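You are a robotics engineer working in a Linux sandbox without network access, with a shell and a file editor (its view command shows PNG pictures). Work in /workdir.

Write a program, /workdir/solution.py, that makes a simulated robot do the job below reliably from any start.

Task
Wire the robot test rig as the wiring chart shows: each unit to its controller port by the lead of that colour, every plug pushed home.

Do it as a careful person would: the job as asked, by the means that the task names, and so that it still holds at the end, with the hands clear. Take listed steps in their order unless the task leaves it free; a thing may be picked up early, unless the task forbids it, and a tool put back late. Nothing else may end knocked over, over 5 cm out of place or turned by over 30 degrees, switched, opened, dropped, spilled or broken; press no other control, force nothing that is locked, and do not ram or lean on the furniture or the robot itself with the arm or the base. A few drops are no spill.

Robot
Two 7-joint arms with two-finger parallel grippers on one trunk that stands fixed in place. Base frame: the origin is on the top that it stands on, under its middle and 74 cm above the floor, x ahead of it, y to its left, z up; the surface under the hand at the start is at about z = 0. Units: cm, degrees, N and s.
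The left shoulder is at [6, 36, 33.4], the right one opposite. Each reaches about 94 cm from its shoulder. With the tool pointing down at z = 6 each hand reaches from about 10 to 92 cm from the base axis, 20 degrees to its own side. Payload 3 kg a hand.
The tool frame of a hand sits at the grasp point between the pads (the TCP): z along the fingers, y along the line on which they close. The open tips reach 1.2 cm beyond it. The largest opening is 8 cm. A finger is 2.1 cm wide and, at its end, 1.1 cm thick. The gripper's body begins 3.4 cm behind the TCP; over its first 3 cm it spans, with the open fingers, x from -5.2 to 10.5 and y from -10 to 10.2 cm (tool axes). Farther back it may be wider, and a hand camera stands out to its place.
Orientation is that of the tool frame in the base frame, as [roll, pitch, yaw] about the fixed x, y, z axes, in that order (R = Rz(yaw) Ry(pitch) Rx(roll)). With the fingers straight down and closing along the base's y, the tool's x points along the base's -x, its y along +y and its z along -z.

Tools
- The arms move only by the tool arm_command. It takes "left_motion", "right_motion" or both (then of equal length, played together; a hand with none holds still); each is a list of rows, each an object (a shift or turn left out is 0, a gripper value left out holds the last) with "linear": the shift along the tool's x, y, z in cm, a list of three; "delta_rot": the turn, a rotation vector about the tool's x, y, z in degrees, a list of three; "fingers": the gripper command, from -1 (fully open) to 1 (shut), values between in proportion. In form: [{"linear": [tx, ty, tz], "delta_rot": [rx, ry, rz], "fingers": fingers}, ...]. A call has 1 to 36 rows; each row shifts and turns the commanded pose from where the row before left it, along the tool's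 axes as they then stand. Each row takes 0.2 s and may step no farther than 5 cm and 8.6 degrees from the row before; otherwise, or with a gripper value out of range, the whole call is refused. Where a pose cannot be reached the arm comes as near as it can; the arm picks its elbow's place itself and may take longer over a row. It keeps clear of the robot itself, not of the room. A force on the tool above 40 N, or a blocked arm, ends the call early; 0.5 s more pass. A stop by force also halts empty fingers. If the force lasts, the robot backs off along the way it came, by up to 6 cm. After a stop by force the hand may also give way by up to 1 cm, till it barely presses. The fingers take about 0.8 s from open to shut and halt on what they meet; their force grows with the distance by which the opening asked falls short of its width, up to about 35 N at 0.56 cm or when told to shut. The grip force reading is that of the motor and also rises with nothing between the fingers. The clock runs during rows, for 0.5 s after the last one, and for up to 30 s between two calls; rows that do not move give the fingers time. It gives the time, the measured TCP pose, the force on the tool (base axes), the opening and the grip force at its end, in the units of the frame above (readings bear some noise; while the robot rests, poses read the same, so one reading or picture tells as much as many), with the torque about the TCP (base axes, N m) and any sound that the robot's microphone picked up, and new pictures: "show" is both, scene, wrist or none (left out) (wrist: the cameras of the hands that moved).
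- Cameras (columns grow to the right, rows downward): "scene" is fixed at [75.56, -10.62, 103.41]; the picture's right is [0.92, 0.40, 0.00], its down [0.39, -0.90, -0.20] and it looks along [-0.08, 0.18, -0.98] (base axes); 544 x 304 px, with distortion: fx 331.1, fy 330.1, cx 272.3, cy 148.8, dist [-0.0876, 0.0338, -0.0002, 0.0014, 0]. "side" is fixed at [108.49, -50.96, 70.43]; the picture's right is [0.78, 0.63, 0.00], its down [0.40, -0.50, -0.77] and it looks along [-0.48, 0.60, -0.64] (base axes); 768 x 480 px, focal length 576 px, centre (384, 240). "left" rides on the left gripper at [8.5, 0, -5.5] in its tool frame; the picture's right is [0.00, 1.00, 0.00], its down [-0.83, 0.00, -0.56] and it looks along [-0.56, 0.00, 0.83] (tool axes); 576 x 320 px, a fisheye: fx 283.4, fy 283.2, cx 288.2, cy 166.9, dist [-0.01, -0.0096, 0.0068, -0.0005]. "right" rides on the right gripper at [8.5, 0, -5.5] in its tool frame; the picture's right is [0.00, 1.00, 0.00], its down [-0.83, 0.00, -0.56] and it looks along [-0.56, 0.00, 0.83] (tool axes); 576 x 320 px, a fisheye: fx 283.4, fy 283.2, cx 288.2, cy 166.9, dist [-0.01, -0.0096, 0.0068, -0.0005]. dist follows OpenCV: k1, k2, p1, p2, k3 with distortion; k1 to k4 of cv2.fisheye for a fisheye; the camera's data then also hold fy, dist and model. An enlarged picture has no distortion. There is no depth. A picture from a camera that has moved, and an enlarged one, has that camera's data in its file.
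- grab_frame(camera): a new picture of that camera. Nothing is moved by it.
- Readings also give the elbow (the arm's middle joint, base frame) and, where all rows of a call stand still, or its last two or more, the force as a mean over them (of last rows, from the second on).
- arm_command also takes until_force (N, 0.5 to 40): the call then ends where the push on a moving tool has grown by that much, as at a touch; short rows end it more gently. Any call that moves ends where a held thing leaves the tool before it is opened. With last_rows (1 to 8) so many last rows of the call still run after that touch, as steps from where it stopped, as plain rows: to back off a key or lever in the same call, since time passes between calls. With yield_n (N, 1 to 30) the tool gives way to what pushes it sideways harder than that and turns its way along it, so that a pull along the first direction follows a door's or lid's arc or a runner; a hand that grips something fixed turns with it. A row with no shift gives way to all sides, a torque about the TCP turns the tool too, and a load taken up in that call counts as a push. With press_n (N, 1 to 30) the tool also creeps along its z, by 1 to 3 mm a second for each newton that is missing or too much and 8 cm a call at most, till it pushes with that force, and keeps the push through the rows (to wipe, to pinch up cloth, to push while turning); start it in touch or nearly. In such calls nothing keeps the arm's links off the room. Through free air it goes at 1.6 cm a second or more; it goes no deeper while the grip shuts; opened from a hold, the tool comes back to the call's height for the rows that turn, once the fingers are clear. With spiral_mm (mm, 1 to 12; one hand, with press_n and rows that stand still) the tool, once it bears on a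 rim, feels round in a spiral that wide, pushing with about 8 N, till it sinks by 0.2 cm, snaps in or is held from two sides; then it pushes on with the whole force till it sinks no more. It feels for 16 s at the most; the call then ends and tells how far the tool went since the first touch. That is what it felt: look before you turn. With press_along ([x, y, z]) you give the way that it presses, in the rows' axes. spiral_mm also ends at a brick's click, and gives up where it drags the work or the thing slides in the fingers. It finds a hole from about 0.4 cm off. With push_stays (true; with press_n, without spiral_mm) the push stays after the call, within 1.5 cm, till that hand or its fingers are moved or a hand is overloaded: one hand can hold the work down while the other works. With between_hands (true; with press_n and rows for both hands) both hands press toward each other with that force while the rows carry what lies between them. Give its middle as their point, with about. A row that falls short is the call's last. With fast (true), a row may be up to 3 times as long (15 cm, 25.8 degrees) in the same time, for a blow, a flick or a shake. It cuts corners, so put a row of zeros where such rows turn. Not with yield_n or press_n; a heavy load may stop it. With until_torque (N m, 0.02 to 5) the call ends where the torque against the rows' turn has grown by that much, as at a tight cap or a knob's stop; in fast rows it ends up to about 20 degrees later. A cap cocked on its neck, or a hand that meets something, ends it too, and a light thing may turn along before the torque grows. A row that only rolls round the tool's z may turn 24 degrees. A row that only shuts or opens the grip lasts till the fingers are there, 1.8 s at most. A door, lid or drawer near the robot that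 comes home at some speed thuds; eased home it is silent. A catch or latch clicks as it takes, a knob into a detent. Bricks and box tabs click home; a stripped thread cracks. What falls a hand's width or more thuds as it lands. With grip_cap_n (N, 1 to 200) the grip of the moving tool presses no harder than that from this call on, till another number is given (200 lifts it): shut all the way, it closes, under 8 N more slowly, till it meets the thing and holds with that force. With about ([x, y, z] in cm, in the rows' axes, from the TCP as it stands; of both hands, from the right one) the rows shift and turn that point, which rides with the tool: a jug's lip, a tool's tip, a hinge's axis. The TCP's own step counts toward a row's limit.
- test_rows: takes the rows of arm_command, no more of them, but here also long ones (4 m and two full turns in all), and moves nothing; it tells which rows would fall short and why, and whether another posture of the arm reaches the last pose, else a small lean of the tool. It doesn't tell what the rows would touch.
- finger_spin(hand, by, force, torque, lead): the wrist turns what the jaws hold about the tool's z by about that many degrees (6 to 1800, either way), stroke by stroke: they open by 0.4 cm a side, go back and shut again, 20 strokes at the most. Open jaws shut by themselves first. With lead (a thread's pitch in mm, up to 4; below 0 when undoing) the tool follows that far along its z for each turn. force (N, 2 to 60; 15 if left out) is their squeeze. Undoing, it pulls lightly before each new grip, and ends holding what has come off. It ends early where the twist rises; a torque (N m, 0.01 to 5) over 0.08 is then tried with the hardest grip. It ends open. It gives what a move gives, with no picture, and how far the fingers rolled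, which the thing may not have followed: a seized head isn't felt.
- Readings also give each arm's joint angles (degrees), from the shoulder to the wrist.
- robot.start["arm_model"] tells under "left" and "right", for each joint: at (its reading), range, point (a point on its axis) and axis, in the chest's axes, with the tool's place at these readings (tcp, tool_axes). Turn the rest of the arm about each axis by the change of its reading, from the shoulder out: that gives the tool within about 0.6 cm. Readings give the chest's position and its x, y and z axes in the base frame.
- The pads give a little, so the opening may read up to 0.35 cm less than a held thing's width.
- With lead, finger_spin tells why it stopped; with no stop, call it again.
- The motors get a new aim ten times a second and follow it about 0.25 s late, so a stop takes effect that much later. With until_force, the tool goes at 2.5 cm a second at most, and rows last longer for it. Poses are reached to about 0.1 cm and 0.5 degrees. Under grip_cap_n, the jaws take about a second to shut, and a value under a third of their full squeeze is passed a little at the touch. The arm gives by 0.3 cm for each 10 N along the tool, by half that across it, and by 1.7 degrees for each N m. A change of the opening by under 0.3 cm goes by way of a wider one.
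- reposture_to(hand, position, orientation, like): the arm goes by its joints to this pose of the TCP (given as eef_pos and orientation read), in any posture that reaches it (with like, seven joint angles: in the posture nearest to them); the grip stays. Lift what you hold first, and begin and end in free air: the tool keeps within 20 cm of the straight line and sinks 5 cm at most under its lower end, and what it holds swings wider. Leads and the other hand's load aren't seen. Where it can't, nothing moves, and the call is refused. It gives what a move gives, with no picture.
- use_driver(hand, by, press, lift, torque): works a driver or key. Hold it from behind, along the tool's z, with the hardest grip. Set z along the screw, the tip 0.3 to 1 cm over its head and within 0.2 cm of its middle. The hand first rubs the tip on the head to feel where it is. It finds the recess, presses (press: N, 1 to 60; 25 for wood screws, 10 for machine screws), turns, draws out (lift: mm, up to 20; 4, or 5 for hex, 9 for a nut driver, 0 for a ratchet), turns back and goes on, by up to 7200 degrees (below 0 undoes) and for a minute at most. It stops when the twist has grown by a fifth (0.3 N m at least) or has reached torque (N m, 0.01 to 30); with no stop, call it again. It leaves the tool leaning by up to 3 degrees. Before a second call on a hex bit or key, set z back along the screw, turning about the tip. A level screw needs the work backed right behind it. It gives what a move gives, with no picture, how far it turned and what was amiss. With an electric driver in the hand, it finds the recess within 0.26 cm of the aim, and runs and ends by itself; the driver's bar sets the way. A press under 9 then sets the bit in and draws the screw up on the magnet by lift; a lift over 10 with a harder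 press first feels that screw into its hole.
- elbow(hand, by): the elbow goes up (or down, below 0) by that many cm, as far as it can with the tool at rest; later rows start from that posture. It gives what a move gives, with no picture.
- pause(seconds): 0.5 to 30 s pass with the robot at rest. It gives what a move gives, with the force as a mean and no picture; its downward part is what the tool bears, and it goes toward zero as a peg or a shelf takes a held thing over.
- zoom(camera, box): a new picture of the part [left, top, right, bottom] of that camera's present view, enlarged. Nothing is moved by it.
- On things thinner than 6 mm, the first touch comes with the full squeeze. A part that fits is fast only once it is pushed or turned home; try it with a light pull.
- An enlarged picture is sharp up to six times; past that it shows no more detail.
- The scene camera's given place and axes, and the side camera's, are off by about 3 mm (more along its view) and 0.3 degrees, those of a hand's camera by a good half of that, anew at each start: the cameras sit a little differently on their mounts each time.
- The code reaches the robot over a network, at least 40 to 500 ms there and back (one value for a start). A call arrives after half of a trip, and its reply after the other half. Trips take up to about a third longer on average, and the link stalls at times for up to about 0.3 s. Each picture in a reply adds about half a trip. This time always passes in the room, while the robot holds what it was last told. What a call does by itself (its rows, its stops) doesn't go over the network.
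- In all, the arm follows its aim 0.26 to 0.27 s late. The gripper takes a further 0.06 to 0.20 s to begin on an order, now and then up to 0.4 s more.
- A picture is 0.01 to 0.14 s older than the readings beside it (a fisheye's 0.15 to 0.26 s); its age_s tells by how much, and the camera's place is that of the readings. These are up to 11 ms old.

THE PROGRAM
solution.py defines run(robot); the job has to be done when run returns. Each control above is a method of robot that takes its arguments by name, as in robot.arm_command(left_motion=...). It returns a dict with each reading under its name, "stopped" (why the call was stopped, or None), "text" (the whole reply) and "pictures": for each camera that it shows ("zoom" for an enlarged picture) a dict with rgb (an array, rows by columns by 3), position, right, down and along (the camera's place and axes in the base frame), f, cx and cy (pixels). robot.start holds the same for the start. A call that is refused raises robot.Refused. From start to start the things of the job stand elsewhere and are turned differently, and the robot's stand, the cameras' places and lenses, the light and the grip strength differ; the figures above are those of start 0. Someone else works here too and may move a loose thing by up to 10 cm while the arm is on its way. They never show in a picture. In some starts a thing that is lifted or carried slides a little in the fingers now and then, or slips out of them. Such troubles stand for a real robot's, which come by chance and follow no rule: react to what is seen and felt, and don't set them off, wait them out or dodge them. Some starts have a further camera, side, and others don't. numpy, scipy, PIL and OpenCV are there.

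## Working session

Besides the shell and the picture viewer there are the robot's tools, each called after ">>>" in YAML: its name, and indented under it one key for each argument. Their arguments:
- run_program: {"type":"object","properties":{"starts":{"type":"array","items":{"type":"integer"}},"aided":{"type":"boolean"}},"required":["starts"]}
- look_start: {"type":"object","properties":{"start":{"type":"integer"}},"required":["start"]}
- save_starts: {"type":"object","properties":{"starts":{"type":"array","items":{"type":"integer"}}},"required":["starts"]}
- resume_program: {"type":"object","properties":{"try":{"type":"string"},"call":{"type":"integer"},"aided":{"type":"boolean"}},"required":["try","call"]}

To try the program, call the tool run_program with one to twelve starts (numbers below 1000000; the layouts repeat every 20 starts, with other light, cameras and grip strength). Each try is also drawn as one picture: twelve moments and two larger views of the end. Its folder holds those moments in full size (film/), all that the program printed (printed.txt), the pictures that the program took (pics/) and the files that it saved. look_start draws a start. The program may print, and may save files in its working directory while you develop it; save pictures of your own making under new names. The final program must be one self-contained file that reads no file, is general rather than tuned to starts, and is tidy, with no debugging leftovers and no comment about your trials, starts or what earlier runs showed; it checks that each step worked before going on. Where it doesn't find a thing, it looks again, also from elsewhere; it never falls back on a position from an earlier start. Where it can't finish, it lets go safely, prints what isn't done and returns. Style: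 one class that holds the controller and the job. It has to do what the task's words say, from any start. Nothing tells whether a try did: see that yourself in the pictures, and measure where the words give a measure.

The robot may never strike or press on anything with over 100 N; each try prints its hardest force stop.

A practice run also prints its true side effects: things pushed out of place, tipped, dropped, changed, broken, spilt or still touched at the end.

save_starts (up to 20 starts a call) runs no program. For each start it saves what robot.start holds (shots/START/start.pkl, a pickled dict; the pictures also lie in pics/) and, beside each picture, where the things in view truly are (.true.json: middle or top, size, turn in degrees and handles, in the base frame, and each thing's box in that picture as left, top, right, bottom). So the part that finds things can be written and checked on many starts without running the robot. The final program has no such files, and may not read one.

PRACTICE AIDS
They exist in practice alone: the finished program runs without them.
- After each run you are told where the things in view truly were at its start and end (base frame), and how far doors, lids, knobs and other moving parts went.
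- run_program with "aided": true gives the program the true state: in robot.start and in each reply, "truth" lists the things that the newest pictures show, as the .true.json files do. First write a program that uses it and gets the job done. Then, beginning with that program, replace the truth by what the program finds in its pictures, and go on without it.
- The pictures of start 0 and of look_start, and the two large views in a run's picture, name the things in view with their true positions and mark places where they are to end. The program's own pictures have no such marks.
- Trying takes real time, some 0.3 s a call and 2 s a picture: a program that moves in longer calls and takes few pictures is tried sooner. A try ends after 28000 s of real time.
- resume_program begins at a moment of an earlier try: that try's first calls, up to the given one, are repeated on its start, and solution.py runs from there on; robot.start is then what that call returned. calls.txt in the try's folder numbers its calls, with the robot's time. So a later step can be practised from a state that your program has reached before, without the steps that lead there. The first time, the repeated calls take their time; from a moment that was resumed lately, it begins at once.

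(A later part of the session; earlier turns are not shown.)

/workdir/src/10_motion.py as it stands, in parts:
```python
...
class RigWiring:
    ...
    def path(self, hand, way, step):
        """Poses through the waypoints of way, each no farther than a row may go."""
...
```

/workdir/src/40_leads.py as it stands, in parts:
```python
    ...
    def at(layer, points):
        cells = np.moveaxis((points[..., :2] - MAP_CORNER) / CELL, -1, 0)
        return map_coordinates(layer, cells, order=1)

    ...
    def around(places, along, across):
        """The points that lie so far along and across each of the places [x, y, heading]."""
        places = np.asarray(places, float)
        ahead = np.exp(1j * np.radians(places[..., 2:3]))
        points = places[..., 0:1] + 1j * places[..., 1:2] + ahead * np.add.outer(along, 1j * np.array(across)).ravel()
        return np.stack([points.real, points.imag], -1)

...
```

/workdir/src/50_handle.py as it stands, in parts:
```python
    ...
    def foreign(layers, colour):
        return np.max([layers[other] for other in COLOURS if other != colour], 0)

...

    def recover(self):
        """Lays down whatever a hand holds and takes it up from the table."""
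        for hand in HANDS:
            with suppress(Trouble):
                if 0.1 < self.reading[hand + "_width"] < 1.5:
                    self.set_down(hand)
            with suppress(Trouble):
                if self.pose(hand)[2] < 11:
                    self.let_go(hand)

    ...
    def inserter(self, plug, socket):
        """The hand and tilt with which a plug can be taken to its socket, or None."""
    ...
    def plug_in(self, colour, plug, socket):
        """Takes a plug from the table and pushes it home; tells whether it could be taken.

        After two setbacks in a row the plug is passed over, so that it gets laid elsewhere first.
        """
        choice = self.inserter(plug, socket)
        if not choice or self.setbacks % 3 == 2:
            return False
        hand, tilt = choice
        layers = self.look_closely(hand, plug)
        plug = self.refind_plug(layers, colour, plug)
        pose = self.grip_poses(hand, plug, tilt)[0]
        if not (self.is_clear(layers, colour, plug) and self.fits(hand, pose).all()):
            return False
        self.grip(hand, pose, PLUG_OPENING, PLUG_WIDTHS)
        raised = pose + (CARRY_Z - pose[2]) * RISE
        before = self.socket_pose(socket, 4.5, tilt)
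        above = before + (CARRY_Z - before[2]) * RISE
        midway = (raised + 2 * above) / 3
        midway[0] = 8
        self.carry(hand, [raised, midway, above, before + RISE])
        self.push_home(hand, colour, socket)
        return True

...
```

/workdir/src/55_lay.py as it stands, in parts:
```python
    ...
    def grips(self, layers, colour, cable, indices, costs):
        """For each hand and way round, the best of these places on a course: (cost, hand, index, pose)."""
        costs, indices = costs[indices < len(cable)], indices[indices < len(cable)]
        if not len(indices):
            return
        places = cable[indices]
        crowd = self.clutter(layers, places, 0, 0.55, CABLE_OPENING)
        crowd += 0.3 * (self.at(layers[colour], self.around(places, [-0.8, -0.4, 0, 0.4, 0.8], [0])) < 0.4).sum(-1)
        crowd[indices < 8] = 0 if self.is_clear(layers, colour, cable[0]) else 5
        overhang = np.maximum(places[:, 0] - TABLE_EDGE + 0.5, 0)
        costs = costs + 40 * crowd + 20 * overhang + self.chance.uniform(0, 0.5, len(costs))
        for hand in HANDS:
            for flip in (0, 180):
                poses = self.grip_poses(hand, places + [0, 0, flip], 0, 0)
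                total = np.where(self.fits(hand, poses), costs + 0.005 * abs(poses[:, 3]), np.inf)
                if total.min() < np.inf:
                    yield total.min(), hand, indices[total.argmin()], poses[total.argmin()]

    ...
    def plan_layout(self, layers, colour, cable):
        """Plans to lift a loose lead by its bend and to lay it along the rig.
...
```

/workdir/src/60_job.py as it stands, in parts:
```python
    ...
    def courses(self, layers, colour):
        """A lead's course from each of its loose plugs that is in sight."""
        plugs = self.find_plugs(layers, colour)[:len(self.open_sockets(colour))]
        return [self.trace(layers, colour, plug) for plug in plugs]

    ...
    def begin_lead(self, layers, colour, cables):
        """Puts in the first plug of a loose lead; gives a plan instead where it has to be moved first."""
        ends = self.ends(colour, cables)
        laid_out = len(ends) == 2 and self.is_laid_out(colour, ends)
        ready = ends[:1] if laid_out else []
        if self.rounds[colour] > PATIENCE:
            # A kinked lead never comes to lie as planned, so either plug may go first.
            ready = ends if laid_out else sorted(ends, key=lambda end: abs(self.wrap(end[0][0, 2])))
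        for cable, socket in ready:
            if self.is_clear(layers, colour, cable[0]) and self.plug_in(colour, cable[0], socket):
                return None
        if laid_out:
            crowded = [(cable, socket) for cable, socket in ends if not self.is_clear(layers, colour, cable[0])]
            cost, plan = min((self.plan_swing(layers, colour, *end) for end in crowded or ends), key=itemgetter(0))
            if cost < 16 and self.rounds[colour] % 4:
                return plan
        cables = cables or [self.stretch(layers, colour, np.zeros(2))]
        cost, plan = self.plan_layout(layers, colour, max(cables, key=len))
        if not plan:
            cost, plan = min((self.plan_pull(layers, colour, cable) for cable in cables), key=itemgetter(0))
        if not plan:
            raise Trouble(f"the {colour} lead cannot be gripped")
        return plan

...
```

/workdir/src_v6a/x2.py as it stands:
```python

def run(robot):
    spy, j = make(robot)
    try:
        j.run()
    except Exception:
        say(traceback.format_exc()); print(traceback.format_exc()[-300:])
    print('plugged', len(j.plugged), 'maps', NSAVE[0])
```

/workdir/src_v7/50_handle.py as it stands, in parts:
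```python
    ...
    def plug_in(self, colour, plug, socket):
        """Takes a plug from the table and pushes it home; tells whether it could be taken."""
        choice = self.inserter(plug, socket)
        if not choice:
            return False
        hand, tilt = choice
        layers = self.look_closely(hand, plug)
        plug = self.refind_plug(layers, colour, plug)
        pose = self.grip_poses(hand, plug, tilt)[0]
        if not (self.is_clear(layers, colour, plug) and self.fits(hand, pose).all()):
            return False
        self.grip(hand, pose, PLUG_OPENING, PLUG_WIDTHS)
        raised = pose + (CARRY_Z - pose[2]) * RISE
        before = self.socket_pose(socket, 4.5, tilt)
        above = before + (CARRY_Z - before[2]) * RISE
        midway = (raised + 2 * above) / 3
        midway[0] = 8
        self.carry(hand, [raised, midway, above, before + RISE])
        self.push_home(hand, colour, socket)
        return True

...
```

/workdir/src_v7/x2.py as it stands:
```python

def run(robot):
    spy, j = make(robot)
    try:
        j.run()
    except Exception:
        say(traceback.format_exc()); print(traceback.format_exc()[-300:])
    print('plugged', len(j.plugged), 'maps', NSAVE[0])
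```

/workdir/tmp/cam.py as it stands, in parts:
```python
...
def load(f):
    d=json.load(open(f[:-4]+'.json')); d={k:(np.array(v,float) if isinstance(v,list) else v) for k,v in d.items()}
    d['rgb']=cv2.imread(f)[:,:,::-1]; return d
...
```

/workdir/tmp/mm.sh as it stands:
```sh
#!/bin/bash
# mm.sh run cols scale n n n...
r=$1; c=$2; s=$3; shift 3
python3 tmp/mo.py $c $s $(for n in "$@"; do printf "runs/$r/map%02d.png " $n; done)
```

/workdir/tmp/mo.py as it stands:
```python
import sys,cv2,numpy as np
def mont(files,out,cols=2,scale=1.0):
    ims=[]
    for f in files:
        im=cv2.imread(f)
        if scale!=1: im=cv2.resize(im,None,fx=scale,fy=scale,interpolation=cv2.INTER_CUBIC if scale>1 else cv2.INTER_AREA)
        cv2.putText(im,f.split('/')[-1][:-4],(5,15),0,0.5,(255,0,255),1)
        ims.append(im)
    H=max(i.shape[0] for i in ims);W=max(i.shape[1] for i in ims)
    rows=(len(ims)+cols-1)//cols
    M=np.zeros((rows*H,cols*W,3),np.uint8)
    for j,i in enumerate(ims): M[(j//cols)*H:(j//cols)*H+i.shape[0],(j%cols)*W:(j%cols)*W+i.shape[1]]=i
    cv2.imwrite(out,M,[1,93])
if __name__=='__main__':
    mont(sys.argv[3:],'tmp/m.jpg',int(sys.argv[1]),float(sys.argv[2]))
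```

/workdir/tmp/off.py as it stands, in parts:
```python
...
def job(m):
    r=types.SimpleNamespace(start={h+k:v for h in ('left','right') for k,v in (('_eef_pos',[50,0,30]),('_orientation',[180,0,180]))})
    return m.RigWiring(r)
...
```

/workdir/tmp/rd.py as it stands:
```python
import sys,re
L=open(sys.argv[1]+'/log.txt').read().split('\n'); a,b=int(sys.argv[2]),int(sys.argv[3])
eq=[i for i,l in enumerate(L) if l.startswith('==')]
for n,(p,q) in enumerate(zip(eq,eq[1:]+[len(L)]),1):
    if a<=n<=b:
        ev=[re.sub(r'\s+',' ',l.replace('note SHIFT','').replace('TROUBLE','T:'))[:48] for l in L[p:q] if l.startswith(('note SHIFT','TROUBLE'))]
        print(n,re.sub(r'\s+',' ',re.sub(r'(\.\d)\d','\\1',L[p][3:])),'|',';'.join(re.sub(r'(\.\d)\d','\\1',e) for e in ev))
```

>>> run_program:
  starts: [286,291,282,283,284,285,292,293,294,297]

```text
start 286: the program ran to its end; ended at 1197 s after 439 calls; force stops 0; side effects: none; picture: runs/026_start286/film.png
truly, at the start (base frame, cm): red lead middle [71.1, -0.1, 0.4]; red plug middle [60.8, -3.7, 0.7], turned 93.0 degrees; red plug middle [59.8, 1.8, 0.7], turned 95.0 degrees; yellow lead middle [65.5, -22.1, 0.4]; yellow plug middle [54.4, -24.8, 0.7], turned 88.0 degrees; yellow plug middle [54.8, -19.1, 0.7], turned 89.0 degrees; blue lead middle [61.5, 6.2, 0.3]; blue plug middle [51.3, 0.3, 0.7], turned 100.0 degrees; blue plug middle [50.4, 6.0, 0.7], turned 100.0 degrees; white lead middle [60.4, -4.0, 0.3]; white plug middle [50.6, -10.2, 0.7], turned 108.0 degrees; white plug middle [48.9, -4.6, 0.7], turned 107.0 degrees; green lead middle [65.4, 26.9, 0.3]; green plug middle [54.2, 25.9, 0.7], turned 80.0 degrees; green plug middle [55.2, 31.6, 0.7], turned 80.0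 degrees; purple lead middle [67.2, -25.5, 0.4]
truly, at the end (base frame, cm): red lead middle [56.8, -22.7, 1.5]; red plug middle [47.3, -33.6, 2.8], turned 90.0 degrees; red plug middle [47.4, -11.5, 2.9], turned 88.0 degrees; yellow lead middle [57.0, -15.5, 1.7]; yellow plug middle [47.4, -25.8, 2.9], turned 90.0 degrees; yellow plug middle [47.3, -4.7, 2.8], turned 90.0 degrees; blue lead middle [57.1, -7.7, 1.3]; blue plug middle [47.1, -18.0, 2.8], turned 90.0 degrees; blue plug middle [47.1, 2.1, 2.8], turned 89.0 degrees; white lead middle [57.2, 2.0, 1.5]; white plug middle [47.1, -8.1, 2.8], turned 91.0 degrees; white plug middle [47.1, 12.0, 2.8], turned 90.0 degrees; green lead middle [57.0, 9.3, 1.3]; green plug middle [47.3, -1.3, 2.8], turned 91.0 degrees; green plug middle [47.3, 19.8, 2.8], turned 90.0 degrees; purple lead middle [56.8, 16.6, 1.4]
All twelve plugs are home.
plugged 12 maps 22

start 291: the program ran to its end; ended at 1304 s after 490 calls; force stops 0; side effects: none; picture: runs/026_start291/film.png
truly, at the start (base frame, cm): red lead middle [59.0, -2.5, 0.3]; red plug middle [47.7, -2.2, 0.7], turned 74.0 degrees; red plug middle [49.1, 2.3, 0.7], turned 81.0 degrees; yellow lead middle [65.5, -12.5, 0.2]; yellow plug middle [54.7, -15.9, 0.7], turned 93.0 degrees; yellow plug middle [54.5, -10.1, 0.7], turned 93.0 degrees; blue lead middle [53.7, 6.0, 0.3]; blue plug middle [42.2, 5.8, 0.7], turned 78.0 degrees; blue plug middle [43.6, 11.4, 0.7], turned 76.0 degrees; white lead middle [55.4, -13.2, 0.5]; white plug middle [44.1, -11.9, 0.7], turned 68.0 degrees; white plug middle [46.2, -6.5, 0.7], turned 68.0 degrees; green lead middle [56.6, 30.0, 0.3]; green plug middle [47.9, 22.8, 0.7], turned 115.0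 degrees; green plug middle [45.4, 28.1, 0.7], turned 115.0 degrees; purple lead middle [64.4, -23.8, 0.3]
truly, at the end (base frame, cm): red lead middle [46.8, -22.6, 1.4]; red plug middle [37.3, -33.6, 2.8], turned 91.0 degrees; red plug middle [37.3, -11.5, 2.8], turned 89.0 degrees; yellow lead middle [46.9, -15.1, 1.7]; yellow plug middle [37.4, -25.8, 2.9], turned 91.0 degrees; yellow plug middle [37.3, -4.7, 2.8], turned 90.0 degrees; blue lead middle [44.5, -6.0, 5.2]; blue plug middle [37.1, -18.0, 2.8], turned 90.0 degrees; blue plug middle [37.1, 2.1, 2.8], turned 90.0 degrees; white lead middle [47.1, 1.9, 1.4]; white plug middle [37.1, -8.1, 2.8], turned 90.0 degrees; white plug middle [37.1, 12.0, 2.8], turned 90.0 degrees; green lead middle [46.9, 9.1, 1.3]; green plug middle [37.4, -1.3, 2.8], turned 90.0 degrees; green plug middle [37.3, 19.8, 2.8], turned 89.0 degrees; purple lead middle [46.8, 16.4, 1.6]
All twelve plugs are home.
plugged 12 maps 25

start 282: the program ran to its end; ended at 1335 s after 475 calls; force stops 0; side effects: none; picture: runs/026_start282/film.png
truly, at the start (base frame, cm): red lead middle [67.1, 9.3, 0.4]; red plug middle [57.0, 4.6, 0.6], turned 101.0 degrees; red plug middle [55.7, 10.2, 0.6], turned 98.0 degrees; yellow lead middle [64.2, -21.1, 0.4]; yellow plug middle [53.4, -17.7, 0.7], turned 57.0 degrees; yellow plug middle [56.6, -12.8, 0.6], turned 57.0 degrees; blue lead middle [72.1, 13.5, 0.4]; blue plug middle [60.7, 15.4, 0.7], turned 69.0 degrees; blue plug middle [63.1, 20.7, 0.7], turned 65.0 degrees; white lead middle [67.9, -3.4, 0.3]; white plug middle [56.8, -6.5, 0.7], turned 91.0 degrees; white plug middle [56.7, -0.7, 0.7], turned 91.0 degrees; green lead middle [77.0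, 28.5, 0.1]; green plug middle [66.0, 26.4, 0.7], turned 86.0 degrees; green plug middle [66.3, 32.1, 0.7], turned 86.0 degrees; purple lead middle [72.7, -25.2, 0.3]
truly, at the end (base frame, cm): red lead middle [56.8, -17.6, 1.6]; red plug middle [47.3, -28.6, 2.8], turned 90.0 degrees; red plug middle [47.3, -6.5, 2.8], turned 90.0 degrees; yellow lead middle [57.0, -10.3, 1.4]; yellow plug middle [47.3, -20.8, 2.8], turned 90.0 degrees; yellow plug middle [47.3, 0.3, 2.8], turned 90.0 degrees; blue lead middle [57.1, -2.8, 1.6]; blue plug middle [47.1, 7.1, 2.8], turned -90.0 degrees; blue plug middle [47.1, -13.0, 2.8], turned -90.0 degrees; white lead middle [57.1, 6.9, 1.2]; white plug middle [47.1, -3.1, 2.8], turned 90.0 degrees; white plug middle [47.1, 17.0, 2.8], turned 90.0 degrees; green lead middle [57.0, 14.4, 1.3]; green plug middle [47.3, 3.7, 2.8], turned 91.0 degrees; green plug middle [47.4, 24.8, 2.7], turned 90.0 degrees; purple lead middle [56.8, 21.6, 1.5]
All twelve plugs are home.
plugged 12 maps 24

start 283: the program ran to its end; ended at 1177 s after 412 calls; force stops 0; side effects: none; picture: runs/026_start283/film.png
truly, at the start (base frame, cm): red lead middle [64.6, 12.2, 0.3]; red plug middle [53.3, 11.0, 0.7], turned 81.0 degrees; red plug middle [54.2, 16.8, 0.7], turned 81.0 degrees; yellow lead middle [71.0, -12.3, 0.3]; yellow plug middle [59.7, -12.4, 0.7], turned 76.0 degrees; yellow plug middle [61.1, -6.8, 0.7], turned 76.0 degrees; blue lead middle [70.5, 28.0, 0.4]; blue plug middle [59.7, 22.4, 0.7], turned 106.0 degrees; blue plug middle [60.1, 27.2, 0.7], turned 117.0 degrees; white lead middle [60.6, 0.3, 0.3]; white plug middle [52.5, -7.9, 0.7], turned 121.0 degrees; white plug middle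 [49.5, -2.9, 0.7], turned 121.0 degrees; green lead middle [64.4, 34.6, 0.4]; green plug middle [53.6, 34.0, 0.6], turned 76.0 degrees; green plug middle [54.0, 39.7, 0.7], turned 77.0 degrees; purple lead middle [68.0, -24.9, 0.3]
truly, at the end (base frame, cm): red lead middle [56.8, -12.7, 1.6]; red plug middle [47.4, -23.6, 2.9], turned 90.0 degrees; red plug middle [47.3, -1.5, 2.8], turned 89.0 degrees; yellow lead middle [57.0, -5.2, 1.4]; yellow plug middle [47.3, -15.8, 2.8], turned 90.0 degrees; yellow plug middle [47.3, 5.3, 2.8], turned 89.0 degrees; blue lead middle [57.1, 2.2, 1.6]; blue plug middle [47.1, -8.0, 2.8], turned 90.0 degrees; blue plug middle [47.1, 12.1, 2.8], turned 90.0 degrees; white lead middle [57.1, 12.0, 1.3]; white plug middle [47.1, 1.9, 2.8], turned 90.0 degrees; white plug middle [47.1, 22.0, 2.8], turned 90.0 degrees; green lead middle [57.0, 19.3, 1.9]; green plug middle [47.3, 29.8, 2.8], turned -90.0 degrees; green plug middle [47.3, 8.7, 2.8], turned -90.0 degrees; purple lead middle [56.8, 26.5, 1.4]
All twelve plugs are home.
plugged 12 maps 20

start 284: the program ran to its end; ended at 1265 s after 449 calls; force stops 0; side effects: none; picture: runs/026_start284/film.png
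truly, at the start (base frame, cm): red lead middle [61.2, 11.1, 0.3]; red plug middle [50.4, 7.7, 0.7], turned 93.0 degrees; red plug middle [50.2, 13.5, 0.7], turned 93.0 degrees; yellow lead middle [62.9, -21.5, 0.4]; yellow plug middle [51.9, -19.4, 0.6], turned 64.0 degrees; yellow plug middle [54.2, -14.1, 0.7], turned 65.0 degrees; blue lead middle [61.3, 22.8, 0.4]; blue plug middle [50.0, 18.9, 0.6], turned 99.0 degrees; blue plug middle [50.5, 24.9, 0.7], turned 97.0 degrees; white lead middle [67.3, -3.3, 0.3]; white plug middle [55.8, -4.2, 0.7], turned 80.0 degrees; white plug middle [56.8, 1.5, 0.7], turned 80.0 degrees; green lead middle [70.2, 27.4, 0.3]; green plug middle [58.9, 26.8, 0.7], turned 76.0 degrees; green plug middle [60.5, 33.6, 0.7], turned 73.0 degrees; purple lead middle [64.5, -24.0, 0.5]
truly, at the end (base frame, cm): red lead middle [56.8, -17.9, 1.5]; red plug middle [47.3, -28.6, 2.8], turned 90.0 degrees; red plug middle [47.3, -6.5, 2.8], turned 89.0 degrees; yellow lead middle [57.0, -10.3, 1.6]; yellow plug middle [47.3, -20.8, 2.8], turned 90.0 degrees; yellow plug middle [47.3, 0.3, 2.8], turned 89.0 degrees; blue lead middle [57.1, -2.9, 1.4]; blue plug middle [47.1, -13.0, 2.8], turned 90.0 degrees; blue plug middle [47.1, 7.1, 2.8], turned 90.0 degrees; white lead middle [57.1, 6.9, 1.3]; white plug middle [47.1, -3.1, 2.8], turned 90.0 degrees; white plug middle [47.1, 17.0, 2.8], turned 90.0 degrees; green lead middle [57.0, 14.3, 1.5]; green plug middle [47.3, 3.7, 2.8], turned 90.0 degrees; green plug middle [47.3, 24.8, 2.8], turned 90.0 degrees; purple lead middle [56.8, 21.6, 1.8]
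All twelve plugs are home.
plugged 12 maps 21

start 285: the program ran to its end; ended at 1138 s after 416 calls; force stops 0; side effects: none; picture: runs/026_start285/film.png
truly, at the start (base frame, cm): red lead middle [60.4, -3.4, 0.5]; red plug middle [49.7, 0.0, 0.7], turned 58.0 degrees; red plug middle [52.9, 5.1, 0.7], turned 54.0 degrees; yellow lead middle [56.5, -22.6, 0.3]; yellow plug middle [45.7, -26.0, 0.7], turned 93.0 degrees; yellow plug middle [45.4, -20.2, 0.7], turned 93.0 degrees; blue lead middle [54.6, 7.7, 0.5]; blue plug middle [43.8, 6.0, 0.7], turned 91.0 degrees; blue plug middle [43.7, 11.8, 0.7], turned 91.0 degrees; white lead middle [57.1, -2.7, 0.4]; white plug middle [49.6, -11.5, 0.6], turned 125.0 degrees; white plug middle [46.4, -6.7, 0.6], turned 125.0 degrees; green lead middle [58.8, 20.8, 0.3]; green plug middle [48.2, 24.8, 0.7], turned 54.0 degrees; green plug middle [51.6, 29.5, 0.7], turned 54.0 degrees; purple lead middle [64.9, -35.6, 0.3]
truly, at the end (base frame, cm): red lead middle [51.8, -22.7, 1.7]; red plug middle [42.3, -33.6, 2.8], turned 90.0 degrees; red plug middle [42.3, -11.5, 2.8], turned 89.0 degrees; yellow lead middle [52.0, -15.4, 1.3]; yellow plug middle [42.3, -25.8, 2.8], turned 90.0 degrees; yellow plug middle [42.3, -4.7, 2.8], turned 89.0 degrees; blue lead middle [52.1, -8.5, 1.5]; blue plug middle [42.1, -18.0, 2.8], turned 90.0 degrees; blue plug middle [42.1, 2.1, 2.8], turned 90.0 degrees; white lead middle [52.2, 2.0, 1.8]; white plug middle [42.1, -8.1, 2.8], turned 90.0 degrees; white plug middle [42.1, 12.0, 2.8], turned 90.0 degrees; green lead middle [51.9, 9.0, 1.3]; green plug middle [42.3, -1.3, 2.8], turned 90.0 degrees; green plug middle [42.3, 19.8, 2.8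], turned 89.0 degrees; purple lead middle [51.8, 16.6, 1.4]
All twelve plugs are home.
plugged 12 maps 21

start 292: the program ran to its end; ended at 1284 s after 434 calls; force stops 0; side effects: none; picture: runs/026_start292/film.png
truly, at the start (base frame, cm): red lead middle [50.0, -4.4, 0.4]; red plug middle [39.3, -1.6, 0.7], turned 62.0 degrees; red plug middle [41.8, 3.5, 0.7], turned 60.0 degrees; yellow lead middle [52.0, -21.4, 0.3]; yellow plug middle [41.1, -24.4, 0.7], turned 91.0 degrees; yellow plug middle [41.1, -18.6, 0.7], turned 91.0 degrees; blue lead middle [52.1, 9.2, 0.3]; blue plug middle [41.0, 12.2, 0.7], turned 60.0 degrees; blue plug middle [43.9, 17.2, 0.7], turned 60.0 degrees; white lead middle [57.7, -5.4, 0.4]; white plug middle [47.4, -9.4, 0.7], turned 95.0 degrees; white plug middle [46.0, -4.5, 1.1], turned 99.0 degrees; green lead middle [58.5, 29.0, 0.3]; green plug middle [48.0, 24.9, 0.7], turned 96.0 degrees; green plug middle [47.3, 30.7, 0.7], turned 96.0 degrees; purple lead middle [54.2, -37.8, 0.3]
truly, at the end (base frame, cm): red lead middle [46.8, -22.6, 1.6]; red plug middle [37.3, -33.6, 2.8], turned 90.0 degrees; red plug middle [37.3, -11.5, 2.8], turned 89.0 degrees; yellow lead middle [47.0, -15.2, 1.3]; yellow plug middle [37.3, -25.8, 2.8], turned 91.0 degrees; yellow plug middle [37.3, -4.7, 2.8], turned 90.0 degrees; blue lead middle [47.1, -8.1, 1.5]; blue plug middle [37.1, -18.0, 2.8], turned 90.0 degrees; blue plug middle [37.1, 2.1, 2.8], turned 90.0 degrees; white lead middle [47.1, 1.9, 1.6]; white plug middle [37.1, -8.1, 2.8], turned 90.0 degrees; white plug middle [37.1, 12.0, 2.8], turned 90.0 degrees; green lead middle [46.9, 9.1, 1.3]; green plug middle [37.3, -1.3, 2.8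], turned 90.0 degrees; green plug middle [37.3, 19.8, 2.8], turned 89.0 degrees; purple lead middle [46.8, 16.6, 1.4]
All twelve plugs are home.
plugged 12 maps 22

start 293: the program ran to its end; ended at 1390 s after 461 calls; force stops 0; side effects: none; picture: runs/026_start293/film.png
truly, at the start (base frame, cm): red lead middle [68.6, 7.7, 0.3]; red plug middle [57.5, 5.5, 0.7], turned 87.0 degrees; red plug middle [57.8, 11.3, 0.7], turned 86.0 degrees; yellow lead middle [63.9, -19.0, 0.3]; yellow plug middle [52.7, -20.6, 0.7], turned 83.0 degrees; yellow plug middle [53.4, -14.9, 0.7], turned 83.0 degrees; blue lead middle [58.9, 3.7, 0.3]; blue plug middle [48.2, 7.9, 0.7], turned 54.0 degrees; blue plug middle [51.6, 12.6, 0.7], turned 54.0 degrees; white lead middle [60.7, -5.6, 0.3]; white plug middle [49.2, -5.5, 0.7], turned 75.0 degrees; white plug middle [50.7, 0.1, 0.7], turned 75.0 degrees; green lead middle [64.6, 26.6, 0.3]; green plug middle [53.4, 25.2, 0.7], turned 82.0 degrees; green plug middle [54.2, 30.9, 0.7], turned 82.0 degrees; purple lead middle [63.3, -32.5, 0.3]
truly, at the end (base frame, cm): red lead middle [56.8, -17.6, 1.6]; red plug middle [47.4, -28.6, 2.9], turned 90.0 degrees; red plug middle [47.3, -6.5, 2.8], turned 89.0 degrees; yellow lead middle [57.0, -10.2, 1.3]; yellow plug middle [47.3, -20.8, 2.8], turned 90.0 degrees; yellow plug middle [47.4, 0.3, 2.9], turned 90.0 degrees; blue lead middle [57.2, -3.1, 1.7]; blue plug middle [47.1, -13.0, 2.8], turned 90.0 degrees; blue plug middle [47.1, 7.1, 2.8], turned 89.0 degrees; white lead middle [57.2, 6.9, 1.4]; white plug middle [47.1, -3.1, 2.8], turned 90.0 degrees; white plug middle [47.1, 17.0, 2.8], turned 90.0 degrees; green lead middle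 [57.0, 14.3, 1.3]; green plug middle [47.3, 3.7, 2.8], turned 91.0 degrees; green plug middle [47.3, 24.8, 2.8], turned 90.0 degrees; purple lead middle [56.8, 21.5, 1.5]
All twelve plugs are home.
plugged 12 maps 24

start 294: the program ran to its end; ended at 1229 s after 430 calls; force stops 0; side effects: none; picture: runs/026_start294/film.png
truly, at the start (base frame, cm): red lead middle [70.2, 7.3, 0.3]; red plug middle [60.0, 2.3, 0.7], turned 101.0 degrees; red plug middle [58.9, 8.0, 0.7], turned 101.0 degrees; yellow lead middle [66.6, -14.6, 0.4]; yellow plug middle [55.4, -16.9, 0.7], turned 91.0 degrees; yellow plug middle [56.0, -12.1, 0.6], turned 91.0 degrees; blue lead middle [62.0, 12.8, 0.3]; blue plug middle [50.7, 9.6, 0.7], turned 84.0 degrees; blue plug middle [51.2, 15.4, 0.7], turned 85.0 degrees; white lead middle [66.4, -8.1, 0.4]; white plug middle [55.5, -7.5, 0.6], turned 71.0 degrees; white plug middle [56.2, -2.0, 0.6], turned 70.0 degrees; green lead middle [59.8, 27.4, 0.3]; green plug middle [48.6, 26.1, 0.7], turned 82.0 degrees; green plug middle [49.5, 31.8, 0.7], turned 82.0 degrees; purple lead middle [62.1, -20.9, 0.4]
truly, at the end (base frame, cm): red lead middle [56.8, -17.6, 1.6]; red plug middle [47.3, -28.6, 2.8], turned 90.0 degrees; red plug middle [47.3, -6.5, 2.8], turned 90.0 degrees; yellow lead middle [57.0, -10.4, 1.5]; yellow plug middle [47.3, -20.8, 2.8], turned 90.0 degrees; yellow plug middle [47.3, 0.3, 2.8], turned 89.0 degrees; blue lead middle [57.1, -2.4, 1.4]; blue plug middle [47.1, -13.0, 2.8], turned 90.0 degrees; blue plug middle [47.1, 7.1, 2.8], turned 90.0 degrees; white lead middle [57.1, 7.0, 1.3]; white plug middle [47.1, -3.1, 2.8], turned 90.0 degrees; white plug middle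 [47.1, 17.0, 2.8], turned 90.0 degrees; green lead middle [57.0, 14.3, 1.5]; green plug middle [47.3, 3.7, 2.8], turned 91.0 degrees; green plug middle [47.3, 24.8, 2.9], turned 90.0 degrees; purple lead middle [56.8, 21.6, 1.5]
All twelve plugs are home.
plugged 12 maps 21

start 297: the program ran to its end; ended at 1352 s after 452 calls; force stops 0; side effects: none; picture: runs/026_start297/film.png
truly, at the start (base frame, cm): red lead middle [65.3, 1.3, 0.4]; red plug middle [54.9, 0.3, 0.7], turned 77.0 degrees; red plug middle [54.2, 6.4, 0.7], turned 76.0 degrees; yellow lead middle [61.7, -17.3, 0.3]; yellow plug middle [53.0, -24.6, 0.7], turned 115.0 degrees; yellow plug middle [50.5, -19.4, 0.7], turned 115.0 degrees; blue lead middle [73.3, 4.4, 0.4]; blue plug middle [62.0, 3.0, 0.7], turned 83.0 degrees; blue plug middle [62.6, 8.8, 0.7], turned 81.0 degrees; white lead middle [63.3, -5.8, 0.4]; white plug middle [53.6, -12.9, 0.7], turned 117.0 degrees; white plug middle [52.4, -7.0, 0.7], turned 115.0 degrees; green lead middle [61.5, 23.1, 0.3]; green plug middle [50.3, 24.0, 0.7], turned 71.0 degrees; green plug middle [52.2, 29.4, 0.7], turned 71.0 degrees; purple lead middle [68.4, -37.2, 0.3]
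truly, at the end (base frame, cm): red lead middle [56.9, -22.7, 1.7]; red plug middle [47.4, -33.6, 2.9], turned 90.0 degrees; red plug middle [47.3, -11.5, 2.8], turned 89.0 degrees; yellow lead middle [57.0, -15.5, 1.4]; yellow plug middle [47.3, -25.8, 2.8], turned 90.0 degrees; yellow plug middle [47.3, -4.7, 2.8], turned 89.0 degrees; blue lead middle [56.1, -5.6, 1.5]; blue plug middle [47.1, -18.0, 2.8], turned 91.0 degrees; blue plug middle [47.1, 2.1, 2.8], turned 90.0 degrees; white lead middle [57.1, 1.9, 1.8]; white plug middle [47.1, 12.0, 2.8], turned -91.0 degrees; white plug middle [47.1, -8.1, 2.8], turned -90.0 degrees; green lead middle [57.0, 9.3, 1.4]; green plug middle [47.3, -1.3, 2.8], turned 90.0 degrees; green plug middle [47.3, 19.8, 2.8], turned 90.0 degrees; purple lead middle [56.0, 14.4, 1.7]
All twelve plugs are home.
plugged 12 maps 24
```

```bash
cd /workdir; pkill -f 'seq 1 200'; sort -k3 -n tmp/mem.log | head -2; for r in runs/026_*; do echo "${r: -3}: $(python3 tmp/rd.py $r 1 70 | sed -E 's/^([0-9]+) ([a-z])[a-z]+ (second)?.*\| */\2\3:/; s/second/2/; s/(left|right) [0-9.]+ \[[^]]*\]//; s/ -?[0-9.]+;//g; s/stopped in row [0-9]+ \((left|right) hand\): //; s/layout/L/g; s/pull pull/P/; s/swing/S/g; s/ +/ /g' | cut -c1-44 | tr '\n' ' ')"; done
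```

```text
22:24:19 1552 2435 1.23
22:14:58 1504 2482 1.73
282: w:L  w: w2: y:L  y: y2: g:L P  g: g2: p:L P  p:L  p:L  p:S L  p: p2: b:L P  b:L  b: b2: r:L  r:L  r: r2: 
283: w:L  w: w2: y:L  y: y2: r:L  r: r2: p:L  p:L  p: p2: b:L  b: b2: g:L  g: g2: 
284: w:L ;T: seat adopt white 9 None False w:T: seat adopt white 9 None False w2: r:L  r: r2: b:L  b: b2: g:L  g: g2: y:L P  y:L  y: y2: p:L  p:L  p: p2: 
285: y:L  y: y2: g:L  g: g2: b:L  b: b2: p:L  p:L  p: p2: r:L  r: r2: w:L ;T: the held thing w:S S  w: w2: 
286: g:L  g: g2: b:L  b: b2: r:L P  r:L  r: r2: w:L  w: w2: y:L  y:S L  y: y2: p:L  p:L  p: p2: 
291: g:L  g: g2: w:L  w: w2: r:L  r: r2: b:L  b: b2: y:L P  y:L ;T: the grip missed y:S L ;T: the grip missed y:S L ;T: the grip missed y:S L ;T: the grip missed y: y2:shift  y2: p:L P  p:L  p: p2: 
292: y:L  y: y2: g:L  g: g2: b:L  b:S S  b:S  b: b2: p:L  p: p2: w:L  w:S L  w: w2: r:L  r: r2: 
293: g:L  g: g2: y:L  y: y2:T: seat adopt white 4 None False w:L  w:L  w:S L  w:S L  w: w2: p:L  p:L  p: p2: r:L  r:L  r: r2:T: seat adopt blue 7 None False b:L  b: b2: 
294: w:L  w: w2: b:L  b: b2:T: seat adopt green 10 None False g:L  g: g2: y:L  y: y2: p:L  p:L  p: p2: r:L  r:L  r: r2: 
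297: y:L  y: y2: g:L  g: g2: p:L  p:L P  p:L  p: p2: b:L P  b: b2:shift  b2:shift  b2: r:L  r:S L  r: r2: w:L  w: w2: 
```

View /workdir/runs/026_start291/film.png

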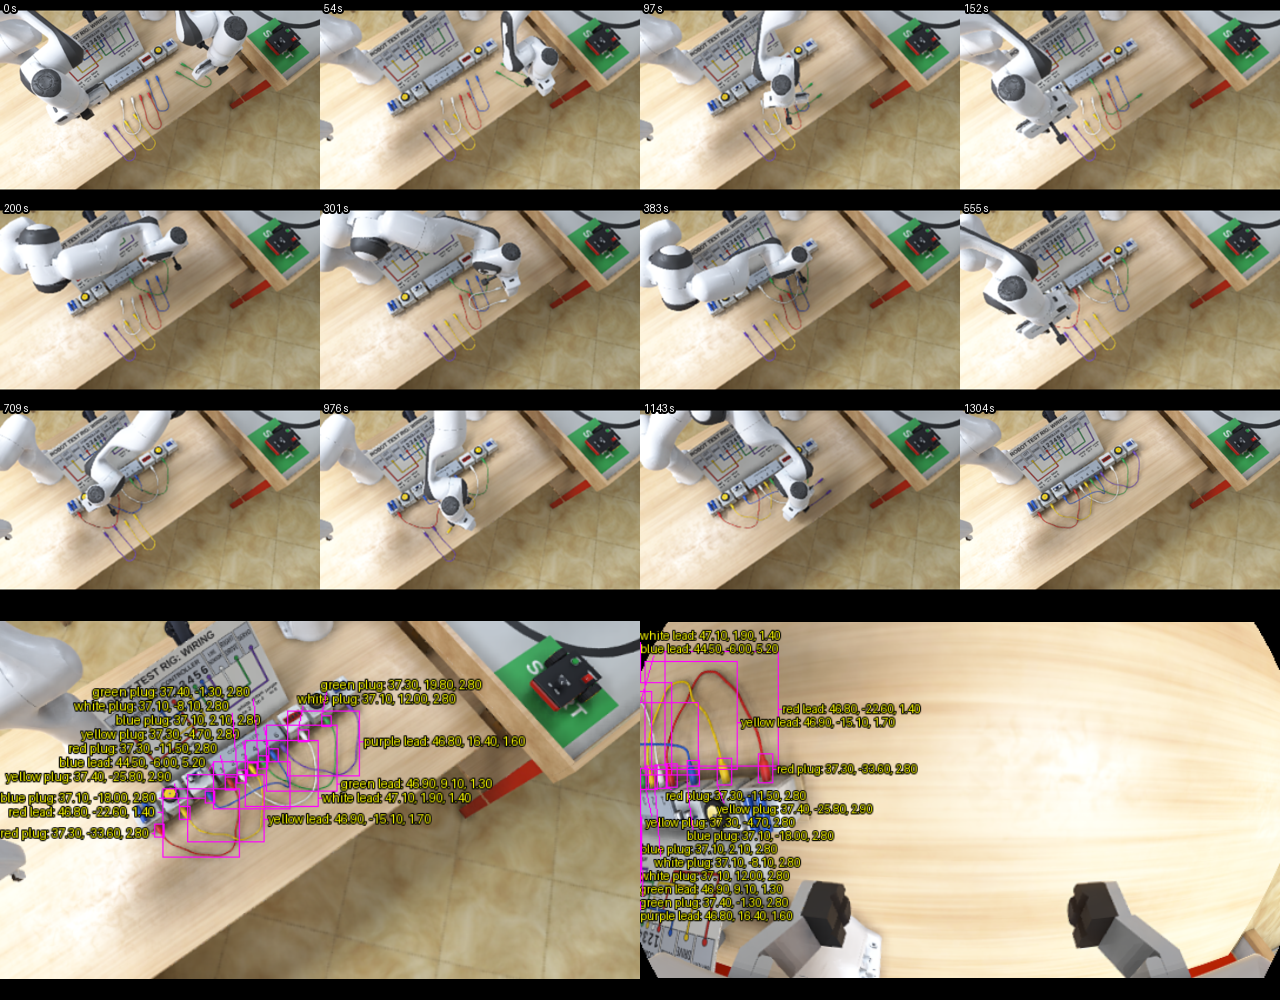

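```bash
cd /workdir && python3 tmp/rd.py runs/026_start291 13 21; grep -n "grip missed" -B8 runs/026_start291/log.txt | cut -c1-170 | sed -n 1,20p; tmp/mm.sh 026_start291 3 0.5 13 14 15 16 17 18 19 20 21; python3 tmp/rd.py runs/026_start297 9 16
```

```text
13 yellow [ 17.3 -12.8 0.9 ] [16.9 -7.1 0. ] |  layout 999; pull -1.6; pull -1.1; right 13.5 [ 16.7 -12.4 11.4 ]
14 yellow [16.4 -6.2 1.8] [ 3.5 -12.9 0.7] |  layout 16.8; right 22.5 [ 20.9 -29.6 -49.1];T: the grip missed
15 yellow [16.6 -6.0 -5. ] [ 3.6 -12.7 -0.6] |  swing 26.6; layout 9.2; right 22.0 [ 20.8 -30.0 -49.1 ];T: the grip missed
16 yellow [16.5 -6.0 -6.4] [ 3.6 -12.7 -3.7] |  swing 25.7; layout 12.2; right 22.5 [ 21.1 5.5 -219.2];T: the grip missed
17 yellow [16.5 -5.8 -7.5] [ 3.8 -12.3 -11.9] |  swing 25.7; layout 12.4; right 22.0 [ 21.3 5.8 -217.6];T: the grip missed
18 yellow [ 16.5 -5.9 -10.0] [ 3.8 -12.4 -5.7] | 
19 yellow second 1 [ 4.7 -13.3 12.8] |  shift 19.1; left 8.5 [ 20.6 -6.3 110. ]
20 yellow second 1 [ 23.3 -15.3 93.3 ] | 
21 purple [ 16.3 -24.9 5.9] [ 16.4 -19.6 0.0] |  layout 999; pull -2.5; pull -2.2; right 15.0 [ 18.2 -23.5 9.4]
333-#269 t=766 r6 [ 24.54 -18.3   13.2    6.86   0.  ] err[  5.53   1.66 -16.79] F[-0.8, 0.7, 0.3] w8.0  
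334-#270 zoom {'camera': 'right', 'box': [188, 10, 388, 210]}
335-#271 t=768 r3 [ 23.83 -18.27   7.26   6.76   0.2 ] err[-0.59  0.05 -6.01] F[0.2, -0.7, 0.4] w1.63  
336-#272 t=769 r4 [ 23.85 -18.23   3.13   6.76   0.  ] err[-0.02  0.12 -4.15] F[-0.4, 0.6, -1.0] w1.63  
337-#273 t=771 r3 [ 23.89 -18.43   3.13   6.76   0.  ] err[ 0.02 -0.09  0.03] F[0.5, 0.5, 0.5] w1.63  
338-#274 t=772 r6 [ 23.96 -18.57   1.6    6.76   0.  ] err[ 0.06 -0.09 -1.48] F[0.2, -0.5, 0.7] w1.63 {'until_force': 4} 
339-#275 t=774 r5 [ 24.   -18.61   1.25   6.76   0.  ] err[ 0.09 -0.11 -0.38] F[-0.7, 0.4, -0.3] w1.63 {'until_force': 4} 
340-#276 t=780 r2 [ 24.01 -18.62   1.25   6.76   0.  ] err[ 0.07 -0.09 -0.05] F[0.1, -0.1, 0.4] w0.54  
341:TROUBLE the grip missed
--
355-#286 zoom {'camera': 'right', 'box': [188, 10, 388, 210]}
356-#287 t=802 r3 [ 24.33 -18.6    7.29   7.06   0.1 ] err[-0.56  0.02 -6.  ] F[0.1, 0.8, -0.5] w1.61  
357-#288 t=803 r4 [ 24.37 -18.59   3.19   7.06   0.1 ] err[ 0.06  0.04 -4.1 ] F[-0.3, -0.2, -0.1] w1.61  
358-#289 t=805 r3 [ 24.22 -18.64   3.1    7.06   0.1 ] err[-0.1  -0.01 -0.01] F[0.2, 0.1, 0.2] w1.61  
359-#290 t=806 r6 [ 24.2  -18.66   1.71   7.06   0.1 ] err[-0.04  0.01 -1.33] F[-0.3, -0.5, -0.2] w1.61 {'until_force': 4} 
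360-#291 t=808 r6 [ 24.12 -18.7    1.22   7.06   0.1 ] err[-0.11 -0.03 -0.43] F[-1.0, 0.3, -0.3] w1.61 {'until_force': 4} 
361-#292 t=809 r2 [ 24.14 -18.69   1.32   7.06   0.1 ] err[-0.07 -0.01  0.09] F[-0.8, -0.6, -0.6] w1.61  
362-#293 t=815 r2 [ 24.14 -18.68   1.31   7.06   0.1 ] err[-0.05  0.   -0.01] F[-0.6, 0.4, -0.1] w0.59  
363:TROUBLE the grip missed
--
9 purple [ 23.7 -28.4 93.1 ] [ 13.8 -26.8 69.8] |  layout 7.5; left 22.5 [20.9 35.4 8.0]
10 purple [17.4 16.4 89.6] [26.1 16.0 92.8] | 
11 purple second 8 [ 26.2 16. 100.8] | 
12 blue [14.9 6.0 -6.7] [15.4 11.9 -9.6] |  layout 999; pull 27.1; pull -3.4; left 15.0 [18.3 14.2 -6.1]
13 blue [5.7 4.4 6.2] [ 3.3 12.1 10.6] | 
14 blue second 2 [ 4.8 3.7 12.1] |  shift 28.6; left 17.0 [ 12.0 -4.6 184.2]
15 blue second 2 [ 16.0 8.8 -98.0] |  shift 12.3; right 5.0 [ 24.5 -8.0 -248.2]
16 blue second 2 [ 24.5 -12.3 102.1] | 
```

View /workdir/tmp/m.jpg

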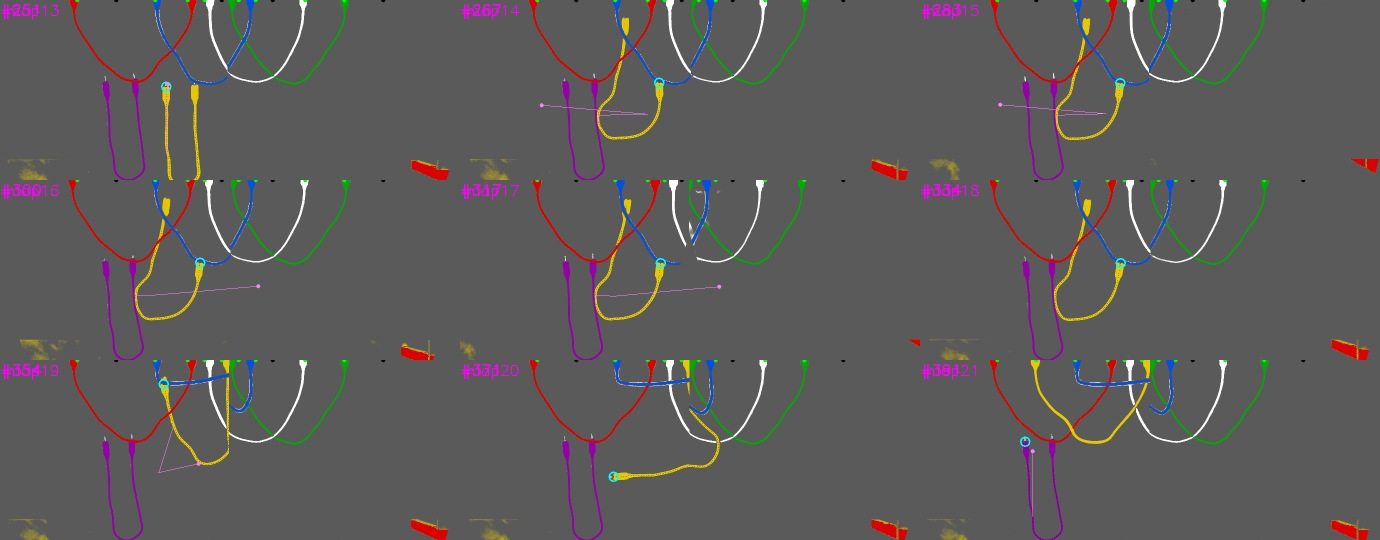

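```bash
cd /workdir && cp -r src/* src_v8/ && cat > tmp/cmp.py <<'E'
# compare layout plans between two source dirs on saved maps
import sys; sys.path.insert(0,'tmp')
from off import *
from multiprocessing import Pool
def mod(d):
    src=''.join(open(f).read() for f in sorted(glob.glob(d+'/[0-9]*.py')))
    m=types.ModuleType('sol'); exec(compile(src,'sol','exec'),m.__dict__); return m
M=[mod(sys.argv[1]),mod('src')]
def one(a):
    run,n,c=a
    D=pickle.load(open(f'{run}/map{n:02d}.pkl','rb'))
    L={k:v.astype(np.float32)/255 for k,v in D['layers'].items()}
    out=[]; cs=None
    for m in M:
        j=job(m); j.origin,j.axes,j.wiring,j.plugged=D['origin'],D['axes'],D['wiring'],D['plugged']; j.rounds[c]=1
        cs=cs or j.courses(L,c)
        if not cs: return a,None
        cost,plan=j.plan_layout(L,c,max(cs,key=len))
        out.append((round(float(min(cost,99)),1),plan and float(plan[3]/2)))
    return a,out
A=[]
for f in sorted(glob.glob('runs/02[456]_start*/log.txt')):
    L=open(f).read().split('\n'); eq=[i for i,l in enumerate(L) if l.startswith('==')]
    for n,(a,b) in enumerate(zip(eq,eq[1:]+[len(L)])):
        if n<28 and any(l.startswith('note SHIFT layout') for l in L[a:b]): A.append((f[:-8],n+1,L[a].split()[1]))
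with Pool(2) as p: R=p.map(one,A)
print(len(R))
for a,o in R:
    if o and o[0]!=o[1]: print(a,o)
E
python3 - <<'E'
def sub(f,a,b):
    s=open(f).read(); assert s.count(a)==1,(f,a,s.count(a)); open(f,'w').write(s.replace(a,b))
sub('src/55_lay.py','''        crowd[indices < 8] = 0''','''        flanks = self.around(places, np.arange(-1, 1.1, 0.5), [-0.4, 0.4])
        crowd += 0.12 * (self.at(cv2.blur(self.foreign(layers, colour), (3, 3)), flanks) > 0.65).sum(-1)
        crowd[indices < 8] = 0''')
sub('src/55_lay.py','self.chance.uniform(0, 0.5, len(costs))','self.chance.uniform(0, 0.5 + 2 * self.setbacks, len(costs))')
sub('src/60_job.py','''        cost, plan = self.plan_layout(layers, colour, max(cables, key=len))
        if not plan:
''','''        cost, plan = self.plan_layout(layers, colour, max(cables, key=len))
        if not plan or self.is_stuck():
''')
sub('src/50_handle.py','''        """Takes a plug from the table and pushes it home; tells whether it could be taken.

        After two setbacks in a row the plug is passed over, so that it gets laid elsewhere first.
        """
        choice = self.inserter(plug, socket)
        if not choice or self.setbacks % 3 == 2:
''','''        """Takes a plug from the table and pushes it home; tells whether it could be taken."""
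        choice = self.inserter(plug, socket)
        if not choice or self.is_stuck():
''')
sub('src/50_handle.py','''    def recover(self):''','''    def is_stuck(self):
        """Whether the first choice of step has failed twice in a row, so that another is due."""
        return self.setbacks % 3 == 2

    def recover(self):''')
E
time python3 tmp/cmp.py src_v8
```

```text
272
('runs/024_start246', 21, 'white') [(4.7, 21.5), (14.3, 21.5)]
('runs/024_start251', 14, 'yellow') [(12.2, 22.5), (99.0, None)]
('runs/024_start256', 7, 'red') [(14.6, 22.5), (19.4, 22.5)]
('runs/026_start291', 14, 'yellow') [(16.9, 22.5), (99.0, None)]
('runs/026_start291', 15, 'yellow') [(9.6, 22.0), (99.0, None)]
('runs/026_start291', 16, 'yellow') [(12.4, 22.5), (99.0, None)]
('runs/026_start291', 17, 'yellow') [(14.1, 22.0), (99.0, None)]
real	4m10.687s
user	8m8.027s
sys	0m4.430s
```

```bash
cd /workdir && ./build.sh && awk 'length>120' solution.py; cp solution.py tmp/solution_v9.py; cp -r src src_v9; ./build.sh dev.py x2.py
cat > tmp/sq.sh <<'E'
#!/bin/bash
for r in runs/$1_*; do echo "${r: -3}: $(python3 tmp/rd.py $r 1 70 | sed -E 's/^([0-9]+) ([a-z])[a-z]+ (second)?.*\| */\2\3:/; s/second/2/; s/(left|right) [0-9.]+ \[[^]]*\]//; s/ -?[0-9.]+;//g; s/stopped in row [0-9]+ \((left|right) hand\): //; s/layout/L/g; s/pull pull/P/; s/swing/S/g; s/;?T: seat adopt [a-z]+ [0-9]+ None Fa?l?s?e?//; s/ +/ /g; s/ $//' | cut -c1-44 | tr '\n' ' ')"; done
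E
chmod +x tmp/sq.sh
```

```text
1254 solution.py
1349 solution.py
```

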